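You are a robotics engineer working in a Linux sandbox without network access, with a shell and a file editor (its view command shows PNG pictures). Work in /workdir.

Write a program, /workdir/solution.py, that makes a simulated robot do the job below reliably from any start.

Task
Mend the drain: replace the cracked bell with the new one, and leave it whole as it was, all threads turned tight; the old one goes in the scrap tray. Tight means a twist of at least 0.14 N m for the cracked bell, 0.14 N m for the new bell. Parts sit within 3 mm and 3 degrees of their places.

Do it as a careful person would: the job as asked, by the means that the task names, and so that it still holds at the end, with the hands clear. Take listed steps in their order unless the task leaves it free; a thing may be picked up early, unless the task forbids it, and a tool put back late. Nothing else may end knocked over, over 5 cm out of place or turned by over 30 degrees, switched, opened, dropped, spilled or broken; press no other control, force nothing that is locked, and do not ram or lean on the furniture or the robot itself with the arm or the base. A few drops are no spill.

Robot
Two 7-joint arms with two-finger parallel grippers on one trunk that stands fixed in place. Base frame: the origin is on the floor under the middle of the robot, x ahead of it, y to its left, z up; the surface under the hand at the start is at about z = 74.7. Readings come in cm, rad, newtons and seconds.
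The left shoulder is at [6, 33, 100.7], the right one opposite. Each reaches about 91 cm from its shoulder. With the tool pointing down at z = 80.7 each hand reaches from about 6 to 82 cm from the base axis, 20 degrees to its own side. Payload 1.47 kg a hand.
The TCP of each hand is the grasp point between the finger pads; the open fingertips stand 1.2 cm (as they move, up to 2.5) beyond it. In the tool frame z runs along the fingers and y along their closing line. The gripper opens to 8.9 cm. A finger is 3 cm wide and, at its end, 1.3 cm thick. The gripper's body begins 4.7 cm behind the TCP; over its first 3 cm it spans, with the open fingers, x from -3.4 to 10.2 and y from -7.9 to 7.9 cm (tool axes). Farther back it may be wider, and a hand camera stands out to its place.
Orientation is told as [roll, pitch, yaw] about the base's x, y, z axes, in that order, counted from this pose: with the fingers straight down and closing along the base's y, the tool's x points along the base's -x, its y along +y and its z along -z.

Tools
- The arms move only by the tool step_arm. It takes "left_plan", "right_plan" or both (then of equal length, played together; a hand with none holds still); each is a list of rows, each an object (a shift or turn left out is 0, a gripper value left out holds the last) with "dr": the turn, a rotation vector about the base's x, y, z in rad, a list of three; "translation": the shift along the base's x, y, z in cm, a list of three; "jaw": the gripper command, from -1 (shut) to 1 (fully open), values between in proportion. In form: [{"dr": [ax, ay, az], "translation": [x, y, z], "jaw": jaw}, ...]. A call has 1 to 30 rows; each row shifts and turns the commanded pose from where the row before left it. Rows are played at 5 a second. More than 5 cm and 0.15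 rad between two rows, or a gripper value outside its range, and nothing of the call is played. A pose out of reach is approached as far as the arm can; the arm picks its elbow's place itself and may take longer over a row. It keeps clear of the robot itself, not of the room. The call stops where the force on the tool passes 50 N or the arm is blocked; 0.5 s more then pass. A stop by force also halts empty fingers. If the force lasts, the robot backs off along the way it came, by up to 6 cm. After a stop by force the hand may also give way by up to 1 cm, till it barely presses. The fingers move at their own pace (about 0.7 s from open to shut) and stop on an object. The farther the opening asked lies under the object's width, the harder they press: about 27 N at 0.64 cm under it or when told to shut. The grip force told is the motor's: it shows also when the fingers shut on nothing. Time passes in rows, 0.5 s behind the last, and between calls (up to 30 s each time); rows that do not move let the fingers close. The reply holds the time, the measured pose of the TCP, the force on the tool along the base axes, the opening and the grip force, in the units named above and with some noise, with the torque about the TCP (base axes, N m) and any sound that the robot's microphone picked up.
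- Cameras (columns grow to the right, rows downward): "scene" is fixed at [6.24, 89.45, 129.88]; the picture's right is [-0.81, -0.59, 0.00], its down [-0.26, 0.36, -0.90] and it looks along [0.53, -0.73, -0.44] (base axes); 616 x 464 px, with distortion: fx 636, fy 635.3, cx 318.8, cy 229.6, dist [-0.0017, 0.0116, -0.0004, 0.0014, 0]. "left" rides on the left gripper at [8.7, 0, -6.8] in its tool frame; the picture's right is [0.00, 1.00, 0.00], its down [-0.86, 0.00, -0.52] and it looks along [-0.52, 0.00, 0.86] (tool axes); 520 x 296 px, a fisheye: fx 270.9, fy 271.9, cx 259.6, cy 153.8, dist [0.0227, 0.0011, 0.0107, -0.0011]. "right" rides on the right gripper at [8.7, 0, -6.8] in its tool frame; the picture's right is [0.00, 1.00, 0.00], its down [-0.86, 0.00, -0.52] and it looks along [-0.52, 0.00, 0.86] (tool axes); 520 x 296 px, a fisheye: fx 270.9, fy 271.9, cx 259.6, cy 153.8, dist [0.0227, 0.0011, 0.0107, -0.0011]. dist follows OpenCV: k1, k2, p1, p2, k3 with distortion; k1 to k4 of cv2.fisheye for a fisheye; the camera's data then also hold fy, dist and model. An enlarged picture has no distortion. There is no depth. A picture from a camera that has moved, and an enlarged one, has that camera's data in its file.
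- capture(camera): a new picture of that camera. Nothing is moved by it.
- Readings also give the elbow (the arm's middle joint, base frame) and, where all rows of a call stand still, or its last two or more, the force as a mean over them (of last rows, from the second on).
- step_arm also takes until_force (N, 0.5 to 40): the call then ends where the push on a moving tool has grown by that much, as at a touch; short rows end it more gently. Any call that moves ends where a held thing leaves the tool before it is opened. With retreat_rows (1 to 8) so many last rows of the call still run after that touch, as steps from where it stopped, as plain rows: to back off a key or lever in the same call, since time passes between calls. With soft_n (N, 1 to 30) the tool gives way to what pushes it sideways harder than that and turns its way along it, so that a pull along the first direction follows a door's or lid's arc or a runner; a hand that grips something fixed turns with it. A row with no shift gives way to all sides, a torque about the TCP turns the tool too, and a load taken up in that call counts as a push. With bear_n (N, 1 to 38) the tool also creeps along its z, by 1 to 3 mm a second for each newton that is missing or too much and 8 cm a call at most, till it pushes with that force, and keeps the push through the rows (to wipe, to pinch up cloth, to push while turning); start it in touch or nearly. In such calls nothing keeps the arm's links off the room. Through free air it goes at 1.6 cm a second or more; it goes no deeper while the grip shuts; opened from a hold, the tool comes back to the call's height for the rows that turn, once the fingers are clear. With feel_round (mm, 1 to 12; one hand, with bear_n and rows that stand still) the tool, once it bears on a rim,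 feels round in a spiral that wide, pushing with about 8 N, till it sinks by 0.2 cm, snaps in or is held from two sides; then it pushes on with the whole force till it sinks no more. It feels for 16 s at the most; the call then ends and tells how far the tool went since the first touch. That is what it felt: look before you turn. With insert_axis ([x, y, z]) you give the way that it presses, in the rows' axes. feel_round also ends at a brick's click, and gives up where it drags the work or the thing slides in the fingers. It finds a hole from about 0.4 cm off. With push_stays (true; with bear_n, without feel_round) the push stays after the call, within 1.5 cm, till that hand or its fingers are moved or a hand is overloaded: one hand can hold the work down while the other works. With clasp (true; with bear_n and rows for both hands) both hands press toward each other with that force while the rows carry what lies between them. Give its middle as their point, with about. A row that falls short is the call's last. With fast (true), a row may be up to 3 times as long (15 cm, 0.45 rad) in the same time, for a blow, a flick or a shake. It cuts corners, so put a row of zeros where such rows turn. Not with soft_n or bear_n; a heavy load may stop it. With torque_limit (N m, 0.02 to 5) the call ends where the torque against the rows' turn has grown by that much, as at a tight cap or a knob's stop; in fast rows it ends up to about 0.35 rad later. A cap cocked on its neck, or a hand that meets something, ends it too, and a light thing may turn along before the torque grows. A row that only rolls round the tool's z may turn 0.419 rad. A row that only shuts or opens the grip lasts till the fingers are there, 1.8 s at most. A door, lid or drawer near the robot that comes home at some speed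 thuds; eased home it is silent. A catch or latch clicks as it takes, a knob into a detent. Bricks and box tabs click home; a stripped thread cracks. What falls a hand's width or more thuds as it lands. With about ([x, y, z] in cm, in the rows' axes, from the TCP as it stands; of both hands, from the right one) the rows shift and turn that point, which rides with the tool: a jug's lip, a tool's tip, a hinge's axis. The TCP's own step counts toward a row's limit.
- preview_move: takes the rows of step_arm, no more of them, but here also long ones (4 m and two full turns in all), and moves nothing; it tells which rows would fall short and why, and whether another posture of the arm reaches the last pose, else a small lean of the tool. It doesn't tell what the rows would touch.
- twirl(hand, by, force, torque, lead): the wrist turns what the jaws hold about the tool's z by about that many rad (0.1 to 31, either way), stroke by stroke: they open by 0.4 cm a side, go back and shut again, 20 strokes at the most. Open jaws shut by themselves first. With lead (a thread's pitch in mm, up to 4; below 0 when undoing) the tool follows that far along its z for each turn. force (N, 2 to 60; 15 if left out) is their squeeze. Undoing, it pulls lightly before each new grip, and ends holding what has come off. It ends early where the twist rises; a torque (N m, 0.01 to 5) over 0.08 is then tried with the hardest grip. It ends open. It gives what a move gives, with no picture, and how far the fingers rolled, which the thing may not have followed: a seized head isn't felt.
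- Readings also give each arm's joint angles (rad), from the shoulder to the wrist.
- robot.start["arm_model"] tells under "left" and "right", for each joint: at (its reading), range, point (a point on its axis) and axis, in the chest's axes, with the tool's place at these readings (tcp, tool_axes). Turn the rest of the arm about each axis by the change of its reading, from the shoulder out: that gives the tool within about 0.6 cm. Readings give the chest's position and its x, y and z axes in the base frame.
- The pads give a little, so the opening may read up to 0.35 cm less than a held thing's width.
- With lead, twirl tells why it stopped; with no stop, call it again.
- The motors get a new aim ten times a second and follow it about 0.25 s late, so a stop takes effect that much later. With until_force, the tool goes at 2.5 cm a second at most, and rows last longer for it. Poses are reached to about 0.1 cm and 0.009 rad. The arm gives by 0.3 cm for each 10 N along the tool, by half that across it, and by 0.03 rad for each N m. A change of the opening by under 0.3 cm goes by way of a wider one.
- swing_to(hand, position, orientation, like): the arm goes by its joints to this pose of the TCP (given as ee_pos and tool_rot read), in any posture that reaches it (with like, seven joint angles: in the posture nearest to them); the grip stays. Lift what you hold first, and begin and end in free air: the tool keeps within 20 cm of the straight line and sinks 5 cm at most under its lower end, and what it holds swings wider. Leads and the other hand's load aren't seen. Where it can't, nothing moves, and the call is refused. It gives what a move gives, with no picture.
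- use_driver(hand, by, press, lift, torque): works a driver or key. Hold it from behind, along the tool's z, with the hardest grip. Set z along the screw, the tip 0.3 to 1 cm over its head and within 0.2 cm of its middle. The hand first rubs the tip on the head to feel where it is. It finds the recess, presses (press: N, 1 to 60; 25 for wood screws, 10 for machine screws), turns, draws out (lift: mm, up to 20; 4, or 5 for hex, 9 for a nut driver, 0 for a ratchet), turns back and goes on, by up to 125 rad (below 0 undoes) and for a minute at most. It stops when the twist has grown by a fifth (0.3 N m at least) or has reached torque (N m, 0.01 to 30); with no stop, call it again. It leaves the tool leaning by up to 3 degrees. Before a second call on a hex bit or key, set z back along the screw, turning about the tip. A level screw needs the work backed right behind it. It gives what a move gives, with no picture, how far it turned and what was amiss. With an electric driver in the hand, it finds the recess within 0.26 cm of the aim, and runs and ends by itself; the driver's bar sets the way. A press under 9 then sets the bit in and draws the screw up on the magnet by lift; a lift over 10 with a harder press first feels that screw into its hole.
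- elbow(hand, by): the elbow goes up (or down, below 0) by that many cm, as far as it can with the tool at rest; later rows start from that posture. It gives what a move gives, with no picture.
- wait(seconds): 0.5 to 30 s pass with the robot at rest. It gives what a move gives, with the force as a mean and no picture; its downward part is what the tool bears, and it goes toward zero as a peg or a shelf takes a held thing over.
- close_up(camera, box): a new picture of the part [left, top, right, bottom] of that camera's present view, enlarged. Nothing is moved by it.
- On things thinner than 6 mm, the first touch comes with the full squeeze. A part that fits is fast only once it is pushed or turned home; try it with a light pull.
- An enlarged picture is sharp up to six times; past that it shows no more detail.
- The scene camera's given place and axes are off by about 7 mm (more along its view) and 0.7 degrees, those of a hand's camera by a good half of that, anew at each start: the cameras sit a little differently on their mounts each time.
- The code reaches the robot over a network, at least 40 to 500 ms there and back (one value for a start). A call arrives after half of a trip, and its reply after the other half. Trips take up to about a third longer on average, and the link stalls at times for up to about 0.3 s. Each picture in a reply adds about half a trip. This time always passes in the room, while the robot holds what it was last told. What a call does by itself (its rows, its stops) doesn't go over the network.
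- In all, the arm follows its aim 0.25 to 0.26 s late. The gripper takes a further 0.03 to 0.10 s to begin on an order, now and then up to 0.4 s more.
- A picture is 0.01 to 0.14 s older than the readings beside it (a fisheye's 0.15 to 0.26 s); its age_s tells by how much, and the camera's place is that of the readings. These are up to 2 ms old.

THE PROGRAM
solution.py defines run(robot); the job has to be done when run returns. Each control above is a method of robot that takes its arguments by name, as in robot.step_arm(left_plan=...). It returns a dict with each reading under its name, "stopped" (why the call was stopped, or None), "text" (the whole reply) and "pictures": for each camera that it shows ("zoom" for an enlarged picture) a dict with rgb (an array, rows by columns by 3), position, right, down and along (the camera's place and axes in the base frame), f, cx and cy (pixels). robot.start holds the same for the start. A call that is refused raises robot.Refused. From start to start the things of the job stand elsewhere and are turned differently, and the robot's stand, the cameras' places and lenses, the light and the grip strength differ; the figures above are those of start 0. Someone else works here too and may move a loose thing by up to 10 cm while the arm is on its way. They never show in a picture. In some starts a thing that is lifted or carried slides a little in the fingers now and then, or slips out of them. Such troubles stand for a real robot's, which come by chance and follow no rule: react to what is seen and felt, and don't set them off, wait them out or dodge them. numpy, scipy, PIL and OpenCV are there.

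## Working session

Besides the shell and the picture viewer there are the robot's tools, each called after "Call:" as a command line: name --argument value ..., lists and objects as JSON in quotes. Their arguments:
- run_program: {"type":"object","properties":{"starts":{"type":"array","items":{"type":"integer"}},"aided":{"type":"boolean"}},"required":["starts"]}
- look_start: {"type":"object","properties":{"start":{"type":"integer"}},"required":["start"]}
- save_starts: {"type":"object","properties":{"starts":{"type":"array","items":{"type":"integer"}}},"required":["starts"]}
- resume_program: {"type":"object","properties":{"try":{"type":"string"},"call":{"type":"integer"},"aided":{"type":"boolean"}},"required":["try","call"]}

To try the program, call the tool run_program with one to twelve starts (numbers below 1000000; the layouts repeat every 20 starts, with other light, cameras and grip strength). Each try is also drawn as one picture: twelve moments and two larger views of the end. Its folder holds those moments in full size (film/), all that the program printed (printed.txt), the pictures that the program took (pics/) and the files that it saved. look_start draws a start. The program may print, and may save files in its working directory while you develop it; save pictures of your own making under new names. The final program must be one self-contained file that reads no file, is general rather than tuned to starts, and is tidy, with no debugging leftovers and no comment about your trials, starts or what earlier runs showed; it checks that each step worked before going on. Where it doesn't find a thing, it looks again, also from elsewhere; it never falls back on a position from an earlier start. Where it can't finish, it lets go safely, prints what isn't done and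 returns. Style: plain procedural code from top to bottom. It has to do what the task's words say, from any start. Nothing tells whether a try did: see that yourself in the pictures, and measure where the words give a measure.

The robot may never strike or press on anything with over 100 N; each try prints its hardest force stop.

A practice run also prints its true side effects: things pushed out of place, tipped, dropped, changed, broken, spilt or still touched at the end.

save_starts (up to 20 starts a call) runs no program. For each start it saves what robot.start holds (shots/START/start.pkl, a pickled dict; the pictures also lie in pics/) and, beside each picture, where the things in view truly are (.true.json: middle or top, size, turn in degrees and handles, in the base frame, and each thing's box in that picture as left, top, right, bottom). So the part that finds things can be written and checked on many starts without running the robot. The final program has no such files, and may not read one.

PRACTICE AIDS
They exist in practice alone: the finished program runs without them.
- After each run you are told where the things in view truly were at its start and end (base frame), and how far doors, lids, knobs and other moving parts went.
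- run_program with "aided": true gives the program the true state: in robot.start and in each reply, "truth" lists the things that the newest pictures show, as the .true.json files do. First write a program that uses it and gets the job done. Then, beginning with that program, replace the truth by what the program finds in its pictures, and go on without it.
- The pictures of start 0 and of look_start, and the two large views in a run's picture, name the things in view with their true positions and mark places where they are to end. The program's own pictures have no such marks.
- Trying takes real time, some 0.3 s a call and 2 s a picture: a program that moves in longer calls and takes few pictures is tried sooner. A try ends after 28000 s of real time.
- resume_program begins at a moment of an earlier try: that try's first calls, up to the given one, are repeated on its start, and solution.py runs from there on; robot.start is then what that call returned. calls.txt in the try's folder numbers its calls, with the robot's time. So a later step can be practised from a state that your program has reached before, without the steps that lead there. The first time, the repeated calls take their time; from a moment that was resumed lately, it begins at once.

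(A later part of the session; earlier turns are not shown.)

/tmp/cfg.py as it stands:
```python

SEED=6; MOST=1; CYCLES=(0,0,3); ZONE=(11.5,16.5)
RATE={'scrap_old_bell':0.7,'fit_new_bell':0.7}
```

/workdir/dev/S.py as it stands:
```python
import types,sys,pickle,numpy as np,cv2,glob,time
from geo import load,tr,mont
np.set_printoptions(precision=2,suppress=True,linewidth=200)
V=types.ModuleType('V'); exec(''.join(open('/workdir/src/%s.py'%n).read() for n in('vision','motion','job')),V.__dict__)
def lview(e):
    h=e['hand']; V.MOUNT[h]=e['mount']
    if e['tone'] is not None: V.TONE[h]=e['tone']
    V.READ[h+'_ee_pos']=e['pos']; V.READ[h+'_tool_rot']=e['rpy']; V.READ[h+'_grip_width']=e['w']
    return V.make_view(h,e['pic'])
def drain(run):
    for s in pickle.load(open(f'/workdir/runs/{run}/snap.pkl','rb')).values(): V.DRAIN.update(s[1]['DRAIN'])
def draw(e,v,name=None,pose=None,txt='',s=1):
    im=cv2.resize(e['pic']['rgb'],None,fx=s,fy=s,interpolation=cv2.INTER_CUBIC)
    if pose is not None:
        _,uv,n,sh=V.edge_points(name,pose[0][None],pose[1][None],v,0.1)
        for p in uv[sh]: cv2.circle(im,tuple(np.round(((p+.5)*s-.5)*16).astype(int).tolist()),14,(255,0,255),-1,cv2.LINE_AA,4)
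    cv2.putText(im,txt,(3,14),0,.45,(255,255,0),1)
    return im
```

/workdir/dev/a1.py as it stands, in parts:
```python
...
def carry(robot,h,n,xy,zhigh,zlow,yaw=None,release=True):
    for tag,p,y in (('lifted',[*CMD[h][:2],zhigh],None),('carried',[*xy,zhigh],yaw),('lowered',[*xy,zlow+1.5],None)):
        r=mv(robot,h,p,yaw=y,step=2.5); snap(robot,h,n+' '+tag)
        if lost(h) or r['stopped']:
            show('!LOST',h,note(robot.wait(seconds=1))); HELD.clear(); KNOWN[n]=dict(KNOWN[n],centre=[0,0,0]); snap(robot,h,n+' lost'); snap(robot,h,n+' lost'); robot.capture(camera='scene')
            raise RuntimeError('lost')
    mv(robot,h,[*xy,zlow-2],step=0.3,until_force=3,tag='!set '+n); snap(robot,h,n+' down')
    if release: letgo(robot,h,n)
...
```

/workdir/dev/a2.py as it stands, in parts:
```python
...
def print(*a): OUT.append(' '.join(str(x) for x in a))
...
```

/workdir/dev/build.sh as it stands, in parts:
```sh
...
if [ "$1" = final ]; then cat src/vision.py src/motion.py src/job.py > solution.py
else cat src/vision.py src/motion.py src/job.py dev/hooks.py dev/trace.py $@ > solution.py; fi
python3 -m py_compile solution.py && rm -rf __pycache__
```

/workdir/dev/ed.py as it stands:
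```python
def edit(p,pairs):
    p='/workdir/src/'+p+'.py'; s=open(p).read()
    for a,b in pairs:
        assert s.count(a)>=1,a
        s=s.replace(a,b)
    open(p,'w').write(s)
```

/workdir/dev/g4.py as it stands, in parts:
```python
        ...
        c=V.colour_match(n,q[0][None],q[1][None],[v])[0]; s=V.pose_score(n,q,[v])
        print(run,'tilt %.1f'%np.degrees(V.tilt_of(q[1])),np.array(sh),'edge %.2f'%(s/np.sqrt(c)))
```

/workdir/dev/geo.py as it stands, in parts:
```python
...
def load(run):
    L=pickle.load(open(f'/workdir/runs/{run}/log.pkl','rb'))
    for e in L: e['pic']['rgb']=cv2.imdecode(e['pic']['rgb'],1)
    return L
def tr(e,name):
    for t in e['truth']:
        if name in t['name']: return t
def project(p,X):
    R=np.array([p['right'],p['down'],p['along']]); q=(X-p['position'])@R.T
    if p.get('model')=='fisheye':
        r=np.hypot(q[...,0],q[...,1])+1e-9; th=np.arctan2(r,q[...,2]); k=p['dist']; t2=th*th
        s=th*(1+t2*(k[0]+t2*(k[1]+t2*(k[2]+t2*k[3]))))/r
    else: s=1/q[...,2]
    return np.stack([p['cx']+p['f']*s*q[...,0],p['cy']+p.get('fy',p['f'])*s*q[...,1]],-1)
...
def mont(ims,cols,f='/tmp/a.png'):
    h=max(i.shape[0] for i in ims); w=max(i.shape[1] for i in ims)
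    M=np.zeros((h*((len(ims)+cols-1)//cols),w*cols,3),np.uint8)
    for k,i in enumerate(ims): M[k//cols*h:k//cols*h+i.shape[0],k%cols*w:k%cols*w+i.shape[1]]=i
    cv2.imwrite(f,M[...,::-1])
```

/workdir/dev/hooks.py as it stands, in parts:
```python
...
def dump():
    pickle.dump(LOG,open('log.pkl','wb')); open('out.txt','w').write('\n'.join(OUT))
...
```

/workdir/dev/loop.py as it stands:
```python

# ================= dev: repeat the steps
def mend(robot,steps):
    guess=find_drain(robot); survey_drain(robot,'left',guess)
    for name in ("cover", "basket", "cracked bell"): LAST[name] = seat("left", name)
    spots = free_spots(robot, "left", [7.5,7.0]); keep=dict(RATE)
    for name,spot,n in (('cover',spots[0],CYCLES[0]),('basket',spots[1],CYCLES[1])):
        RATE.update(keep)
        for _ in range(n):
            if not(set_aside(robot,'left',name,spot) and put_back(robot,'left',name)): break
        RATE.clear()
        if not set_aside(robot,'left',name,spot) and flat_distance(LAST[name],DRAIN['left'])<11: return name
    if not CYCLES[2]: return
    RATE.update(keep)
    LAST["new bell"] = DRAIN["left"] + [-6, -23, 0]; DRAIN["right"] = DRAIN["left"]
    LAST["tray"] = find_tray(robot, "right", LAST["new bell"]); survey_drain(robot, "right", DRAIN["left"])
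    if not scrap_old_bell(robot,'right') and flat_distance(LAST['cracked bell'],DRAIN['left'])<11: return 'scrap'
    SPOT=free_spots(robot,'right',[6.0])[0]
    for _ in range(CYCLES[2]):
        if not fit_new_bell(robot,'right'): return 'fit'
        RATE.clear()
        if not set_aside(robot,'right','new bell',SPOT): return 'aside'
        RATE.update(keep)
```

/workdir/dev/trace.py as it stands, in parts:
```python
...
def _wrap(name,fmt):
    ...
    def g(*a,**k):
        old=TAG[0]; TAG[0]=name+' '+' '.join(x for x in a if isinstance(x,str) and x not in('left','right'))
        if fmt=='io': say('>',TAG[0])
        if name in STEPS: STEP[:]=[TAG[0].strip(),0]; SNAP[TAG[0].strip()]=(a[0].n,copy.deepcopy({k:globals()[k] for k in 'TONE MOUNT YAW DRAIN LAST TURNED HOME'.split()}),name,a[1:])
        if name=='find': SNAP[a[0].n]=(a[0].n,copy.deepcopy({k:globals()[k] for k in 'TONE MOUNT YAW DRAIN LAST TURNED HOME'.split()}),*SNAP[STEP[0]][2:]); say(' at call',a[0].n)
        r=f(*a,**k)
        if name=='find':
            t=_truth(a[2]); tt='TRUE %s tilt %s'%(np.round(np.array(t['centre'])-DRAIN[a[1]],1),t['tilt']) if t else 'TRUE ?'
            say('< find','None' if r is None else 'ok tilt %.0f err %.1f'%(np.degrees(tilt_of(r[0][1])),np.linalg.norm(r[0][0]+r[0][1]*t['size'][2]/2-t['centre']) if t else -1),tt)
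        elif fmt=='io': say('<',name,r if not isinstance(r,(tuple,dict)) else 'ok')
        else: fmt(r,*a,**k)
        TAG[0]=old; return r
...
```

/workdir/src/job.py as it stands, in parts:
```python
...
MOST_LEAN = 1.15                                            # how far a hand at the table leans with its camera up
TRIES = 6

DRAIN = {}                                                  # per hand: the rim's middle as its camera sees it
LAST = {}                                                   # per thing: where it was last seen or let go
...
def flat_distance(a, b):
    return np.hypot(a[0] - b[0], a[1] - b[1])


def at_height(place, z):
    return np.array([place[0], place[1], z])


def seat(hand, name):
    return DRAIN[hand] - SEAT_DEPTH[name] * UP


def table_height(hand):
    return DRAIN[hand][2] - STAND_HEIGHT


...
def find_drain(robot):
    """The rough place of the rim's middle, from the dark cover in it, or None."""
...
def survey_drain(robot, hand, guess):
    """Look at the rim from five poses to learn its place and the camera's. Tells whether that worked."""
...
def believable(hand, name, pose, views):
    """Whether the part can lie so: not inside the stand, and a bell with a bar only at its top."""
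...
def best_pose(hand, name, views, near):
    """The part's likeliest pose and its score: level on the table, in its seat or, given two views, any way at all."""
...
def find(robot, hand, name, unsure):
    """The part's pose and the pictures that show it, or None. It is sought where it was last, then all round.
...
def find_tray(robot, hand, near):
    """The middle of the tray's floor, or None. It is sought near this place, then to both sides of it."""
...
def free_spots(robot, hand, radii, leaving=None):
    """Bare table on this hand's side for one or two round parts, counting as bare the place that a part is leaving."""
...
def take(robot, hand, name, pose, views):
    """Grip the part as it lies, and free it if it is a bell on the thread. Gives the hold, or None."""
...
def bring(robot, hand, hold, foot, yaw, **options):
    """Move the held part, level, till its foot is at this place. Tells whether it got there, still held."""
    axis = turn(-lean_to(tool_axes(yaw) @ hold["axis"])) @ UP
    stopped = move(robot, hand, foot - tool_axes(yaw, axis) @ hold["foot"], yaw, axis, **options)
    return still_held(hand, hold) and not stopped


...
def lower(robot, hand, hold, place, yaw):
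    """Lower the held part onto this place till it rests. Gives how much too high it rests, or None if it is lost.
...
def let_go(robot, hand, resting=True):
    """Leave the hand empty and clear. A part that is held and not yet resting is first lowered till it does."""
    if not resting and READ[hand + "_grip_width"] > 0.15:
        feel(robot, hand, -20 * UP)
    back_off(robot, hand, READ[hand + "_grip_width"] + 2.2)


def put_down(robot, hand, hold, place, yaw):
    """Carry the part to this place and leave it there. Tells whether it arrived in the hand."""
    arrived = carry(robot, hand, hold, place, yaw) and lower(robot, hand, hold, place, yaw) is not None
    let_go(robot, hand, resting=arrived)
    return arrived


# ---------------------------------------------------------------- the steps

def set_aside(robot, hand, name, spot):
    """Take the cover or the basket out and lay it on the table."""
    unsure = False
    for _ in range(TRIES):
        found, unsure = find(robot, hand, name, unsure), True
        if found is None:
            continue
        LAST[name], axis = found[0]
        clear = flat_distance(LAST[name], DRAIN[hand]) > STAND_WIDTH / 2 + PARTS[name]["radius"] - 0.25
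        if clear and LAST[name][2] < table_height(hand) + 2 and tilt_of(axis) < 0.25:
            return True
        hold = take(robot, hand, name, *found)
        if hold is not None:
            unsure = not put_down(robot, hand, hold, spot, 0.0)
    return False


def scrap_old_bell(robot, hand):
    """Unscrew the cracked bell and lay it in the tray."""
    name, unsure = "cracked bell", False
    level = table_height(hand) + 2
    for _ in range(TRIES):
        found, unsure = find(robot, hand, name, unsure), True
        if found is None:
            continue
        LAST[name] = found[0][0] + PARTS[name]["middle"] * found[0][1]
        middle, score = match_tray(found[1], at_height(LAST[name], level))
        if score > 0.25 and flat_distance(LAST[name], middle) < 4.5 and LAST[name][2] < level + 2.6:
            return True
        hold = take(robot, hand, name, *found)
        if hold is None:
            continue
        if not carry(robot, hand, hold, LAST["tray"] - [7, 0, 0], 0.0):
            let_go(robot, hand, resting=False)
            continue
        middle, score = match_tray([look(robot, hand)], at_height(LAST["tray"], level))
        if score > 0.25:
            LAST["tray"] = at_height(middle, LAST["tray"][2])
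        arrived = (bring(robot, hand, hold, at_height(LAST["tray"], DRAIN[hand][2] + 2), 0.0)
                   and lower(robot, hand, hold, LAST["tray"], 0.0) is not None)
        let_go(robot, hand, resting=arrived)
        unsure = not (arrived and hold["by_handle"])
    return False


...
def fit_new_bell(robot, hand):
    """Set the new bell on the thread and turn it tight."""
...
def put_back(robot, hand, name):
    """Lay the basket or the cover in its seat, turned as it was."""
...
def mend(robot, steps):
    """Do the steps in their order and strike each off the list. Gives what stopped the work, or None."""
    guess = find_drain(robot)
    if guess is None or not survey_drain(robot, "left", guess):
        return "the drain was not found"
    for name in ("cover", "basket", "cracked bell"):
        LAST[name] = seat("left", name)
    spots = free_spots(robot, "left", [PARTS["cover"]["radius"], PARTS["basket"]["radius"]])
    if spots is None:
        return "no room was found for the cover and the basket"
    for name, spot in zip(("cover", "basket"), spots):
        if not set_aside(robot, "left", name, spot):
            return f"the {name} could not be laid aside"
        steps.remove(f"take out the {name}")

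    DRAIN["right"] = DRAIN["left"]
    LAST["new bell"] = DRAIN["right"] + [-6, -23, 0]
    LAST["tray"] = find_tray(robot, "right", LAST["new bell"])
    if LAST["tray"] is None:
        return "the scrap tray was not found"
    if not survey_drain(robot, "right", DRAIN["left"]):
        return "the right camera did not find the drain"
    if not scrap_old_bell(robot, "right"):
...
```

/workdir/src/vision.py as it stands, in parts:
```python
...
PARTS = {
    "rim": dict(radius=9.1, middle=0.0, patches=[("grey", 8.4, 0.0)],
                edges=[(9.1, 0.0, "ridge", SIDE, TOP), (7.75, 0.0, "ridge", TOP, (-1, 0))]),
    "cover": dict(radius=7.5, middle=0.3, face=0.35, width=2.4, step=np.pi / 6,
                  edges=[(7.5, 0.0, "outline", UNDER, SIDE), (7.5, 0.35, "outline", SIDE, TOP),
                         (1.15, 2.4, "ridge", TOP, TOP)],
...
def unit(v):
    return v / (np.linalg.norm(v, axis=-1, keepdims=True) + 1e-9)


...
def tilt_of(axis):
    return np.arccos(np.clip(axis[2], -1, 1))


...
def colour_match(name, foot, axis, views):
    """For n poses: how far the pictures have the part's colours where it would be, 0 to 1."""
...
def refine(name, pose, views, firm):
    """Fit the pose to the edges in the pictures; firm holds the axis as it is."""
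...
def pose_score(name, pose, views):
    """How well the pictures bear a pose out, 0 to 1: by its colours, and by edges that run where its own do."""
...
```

Call:
run_program --starts '[30,35,36]' --aided true

```text
start 30: the program ran to its end; ended at 1510 s after 718 calls; force stops 0; side effects: trap bell old was dropped, not set down; picture: runs/024_start30/film.png
truly, at the start (base frame, cm): strainer basket middle [45.0, 15.0, 85.2], turned -90.0 degrees; slotted drain cover middle [45.0, 15.0, 87.9], turned -90.0 degrees; new bell middle [33.1, -6.0, 77.1], turned -135.0 degrees; trap scrap top [50.5, -8.9, 75.1], turned 3.0 degrees; scrap tray middle [50.5, -8.9, 76.2], turned 3.0 degrees; brass finial middle [54.0, -33.5, 75.7], turned 90.0 degrees; brass finial middle [47.5, -33.5, 75.7], turned 90.0 degrees; brass finial middle [41.0, -33.5, 75.7], turned 90.0 degrees
truly, at the end (base frame, cm): strainer basket middle [35.0, 36.0, 76.0], turned -90.0 degrees; slotted drain cover middle [51.1, 41.9, 75.9], turned -90.0 degrees; new bell middle [37.0, -15.0, 77.1], turned -180.0 degrees; cracked bell middle [51.4, -10.6, 77.5], turned -105.0 degrees; trap scrap top [50.6, -8.9, 75.1], turned 2.0 degrees; round bean tin middle [40.0, 51.0, 75.8], turned -90.0 degrees; green gift box right inner wall middle [42.0, 62.9, 74.8], turned to 0.0 degrees (shut 90.0, open 0.0); brass finial middle [34.5, -33.5, 75.7], turned 90.0 degrees; scrap tray middle [50.6, -8.9, 76.2], turned 2.0 degrees; green gift box right wall top middle [42.0, 66.3, 74.8], turned to 0.0 degrees (shut 90.0, open 0.0); brass finial middle [41.0, -33.5, 75.7], turned 90.0 degrees; green gift box right outer wall middle [42.0, 69.7, 74.8], turned to -0.0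 degrees (shut 90.0, open 0.0); green gift box right front ear middle [33.4, 70.7, 74.8], turned to -0.0 degrees (shut 90.0, open 0.0); brass finial middle [47.5, -33.5, 75.7], turned 90.0 degrees; green gift box right back ear middle [50.6, 70.7, 74.8], turned to 0.0 degrees (shut 90.0, open 0.0); leaflet middle [69.5, 35.9, 88.0], turned -97.0 degrees
truly, parts that move: green gift box right inner wall turns from 90 (shut) to 0 (open) degrees: 0 at the start, 0 to 0 on the way, 0 at the end; green gift box right wall top turns from 90 (shut) to 0 (open) degrees: 0 at the start, 0 to 0 on the way, 0 at the end; green gift box right back ear turns from 90 (shut) to 0 (open) degrees: 0 at the start, 0 to 0 on the way, 0 at the end; green gift box right outer wall turns from 90 (shut) to 0 (open) degrees: -0 at the start, -0 to -0 on the way, -0 at the end; green gift box right lid wing turns from 90 (shut) to 0 (open) degrees: 0 at the start, 0 to 0 on the way, 0 at the end; green gift box back wall turns from 90 (shut) to 0 (open) degrees: -0 at the start, -0 to -0 on the way, -0 at the end; green gift box right front ear turns from 90 (shut) to 0 (open) degrees: -0 at the start, -0 to -0 on the way, -0 at the end
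The drain is mended.

start 35: the program ran to its end; ended at 811 s after 448 calls; force stops 0; side effects: none; picture: runs/024_start35/film.png
truly, at the start (base frame, cm): strainer basket middle [40.0, 10.0, 85.2], turned -90.0 degrees; slotted drain cover middle [40.0, 10.0, 87.9], turned -90.0 degrees; new bell middle [37.0, -7.5, 77.1], turned 98.0 degrees; trap scrap top [57.7, -12.3, 75.1], turned -108.0 degrees; leaflet middle [65.7, 23.6, 88.0], turned -97.0 degrees; round bean tin middle [35.0, 46.0, 75.8], turned -90.0 degrees; scrap tray middle [57.7, -12.3, 76.2], turned -108.0 degrees; brass finial middle [36.0, -38.5, 75.7], turned 90.0 degrees; brass finial middle [29.5, -38.5, 75.7], turned 90.0 degrees; brass finial middle [42.5, -38.5, 75.7], turned 90.0 degrees; brass finial middle [49.0, -38.5, 75.7], turned 90.0 degrees
truly, at the end (base frame, cm): strainer basket middle [28.7, 32.0, 76.0], turned -88.0 degrees; slotted drain cover middle [47.9, 37.0, 75.9], turned -90.0 degrees; new bell middle [29.0, -17.0, 77.1], turned 0.0 degrees; cracked bell middle [56.9, -11.6, 77.5], turned 0.0 degrees; trap scrap top [57.7, -12.3, 75.1], turned -108.0 degrees; round bean tin middle [35.0, 46.0, 75.8], turned -90.0 degrees; brass finial middle [29.5, -38.5, 75.7], turned 90.0 degrees; green gift box right inner wall middle [37.0, 57.9, 74.8], turned to 0.0 degrees (shut 90.0, open 0.0); brass finial middle [36.0, -38.5, 75.7], turned 90.0 degrees; green gift box right wall top middle [37.0, 61.3, 74.8], turned to 0.0 degrees (shut 90.0, open 0.0); green gift box right front ear middle [28.4, 65.7, 74.8], turned to -0.0 degrees (shut 90.0, open 0.0); brass finial middle [42.5, -38.5, 75.7], turned 90.0 degrees; green gift box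 right outer wall middle [37.0, 64.7, 74.8], turned to -0.0 degrees (shut 90.0, open 0.0); brass finial middle [49.0, -38.5, 75.7], turned 90.0 degrees; scrap tray middle [57.7, -12.3, 76.2], turned -108.0 degrees
truly, parts that move: green gift box right inner wall turns from 90 (shut) to 0 (open) degrees: 0 at the start, 0 to 0 on the way, 0 at the end; green gift box right wall top turns from 90 (shut) to 0 (open) degrees: 0 at the start, 0 to 0 on the way, 0 at the end; green gift box right outer wall turns from 90 (shut) to 0 (open) degrees: -0 at the start, -0 to -0 on the way, -0 at the end; green gift box right back ear turns from 90 (shut) to 0 (open) degrees: 0 at the start, 0 to 0 on the way, 0 at the end; green gift box right lid wing turns from 90 (shut) to 0 (open) degrees: 0 at the start, 0 to 0 on the way, 0 at the end; green gift box right front ear turns from 90 (shut) to 0 (open) degrees: -0 at the start, -0 to -0 on the way, -0 at the end; green gift box back wall turns from 90 (shut) to 0 (open) degrees: -0 at the start, -0 to -0 on the way, -0 at the end
The drain is mended.

start 36: the program ran to its end; ended at 1580 s after 677 calls; force stops 0; side effects: trap bell old was dropped, not set down; picture: runs/024_start36/film.png
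truly, at the start (base frame, cm): strainer basket middle [45.0, 15.0, 85.2], turned -90.0 degrees; slotted drain cover middle [45.0, 15.0, 87.9], turned -90.0 degrees; new bell middle [35.5, -7.0, 77.1], turned -28.0 degrees; trap scrap top [51.3, -10.8, 75.1], turned -91.0 degrees; scrap tray middle [51.3, -10.8, 76.2], turned -91.0 degrees; brass finial middle [47.5, -33.5, 75.7], turned 90.0 degrees; brass finial middle [41.0, -33.5, 75.7], turned 90.0 degrees; brass finial middle [54.0, -33.5, 75.7], turned 90.0 degrees; brass finial middle [34.5, -33.5, 75.7], turned 90.0 degrees; leaflet middle [70.7, 30.7, 88.0], turned -81.0 degrees; round bean tin middle [40.0, 51.0, 75.8], turned -90.0 degrees
truly, at the end (base frame, cm): strainer basket middle [35.0, 35.9, 76.0], turned -95.0 degrees; slotted drain cover middle [50.1, 43.0, 75.9], turned -90.0 degrees; new bell middle [31.1, 1.0, 77.1], turned 0.0 degrees; cracked bell middle [42.6, -5.8, 78.3], turned -61.0 degrees; trap scrap top [51.4, -10.8, 75.1], turned -91.0 degrees; round bean tin middle [40.0, 51.0, 75.8], turned -90.0 degrees; green gift box right inner wall middle [42.0, 62.9, 74.8], turned to 0.0 degrees (shut 90.0, open 0.0); green gift box right wall top middle [42.0, 66.3, 74.8], turned to 0.0 degrees (shut 90.0, open 0.0); green gift box right outer wall middle [42.0, 69.7, 74.8], turned to -0.0 degrees (shut 90.0, open 0.0); green gift box right front ear middle [33.3, 70.7, 74.8], turned to -0.0 degrees (shut 90.0, open 0.0); green gift box right back ear middle [50.6, 70.7, 74.8], turned to 0.0 degrees (shut 90.0, open 0.0); scrap tray middle [51.4, -10.8, 76.2], turned -91.0 degrees; leaflet middle [70.7, 30.7, 88.0], turned -81.0 degrees; green gift box right lid wing middle [59.6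, 71.4, 74.8], turned to 0.0 degrees (shut 90.0, open 0.0)
truly, parts that move: green gift box right inner wall turns from 90 (shut) to 0 (open) degrees: 0 at the start, 0 to 0 on the way, 0 at the end; green gift box right wall top turns from 90 (shut) to 0 (open) degrees: 0 at the start, 0 to 0 on the way, 0 at the end; green gift box right back ear turns from 90 (shut) to 0 (open) degrees: 0 at the start, 0 to 0 on the way, 0 at the end; green gift box right outer wall turns from 90 (shut) to 0 (open) degrees: -0 at the start, -0 to -0 on the way, -0 at the end; green gift box right lid wing turns from 90 (shut) to 0 (open) degrees: 0 at the start, 0 to 0 on the way, 0 at the end; green gift box right front ear turns from 90 (shut) to 0 (open) degrees: -0 at the start, -0 to -0 on the way, -0 at the end
The drain is mended.
```

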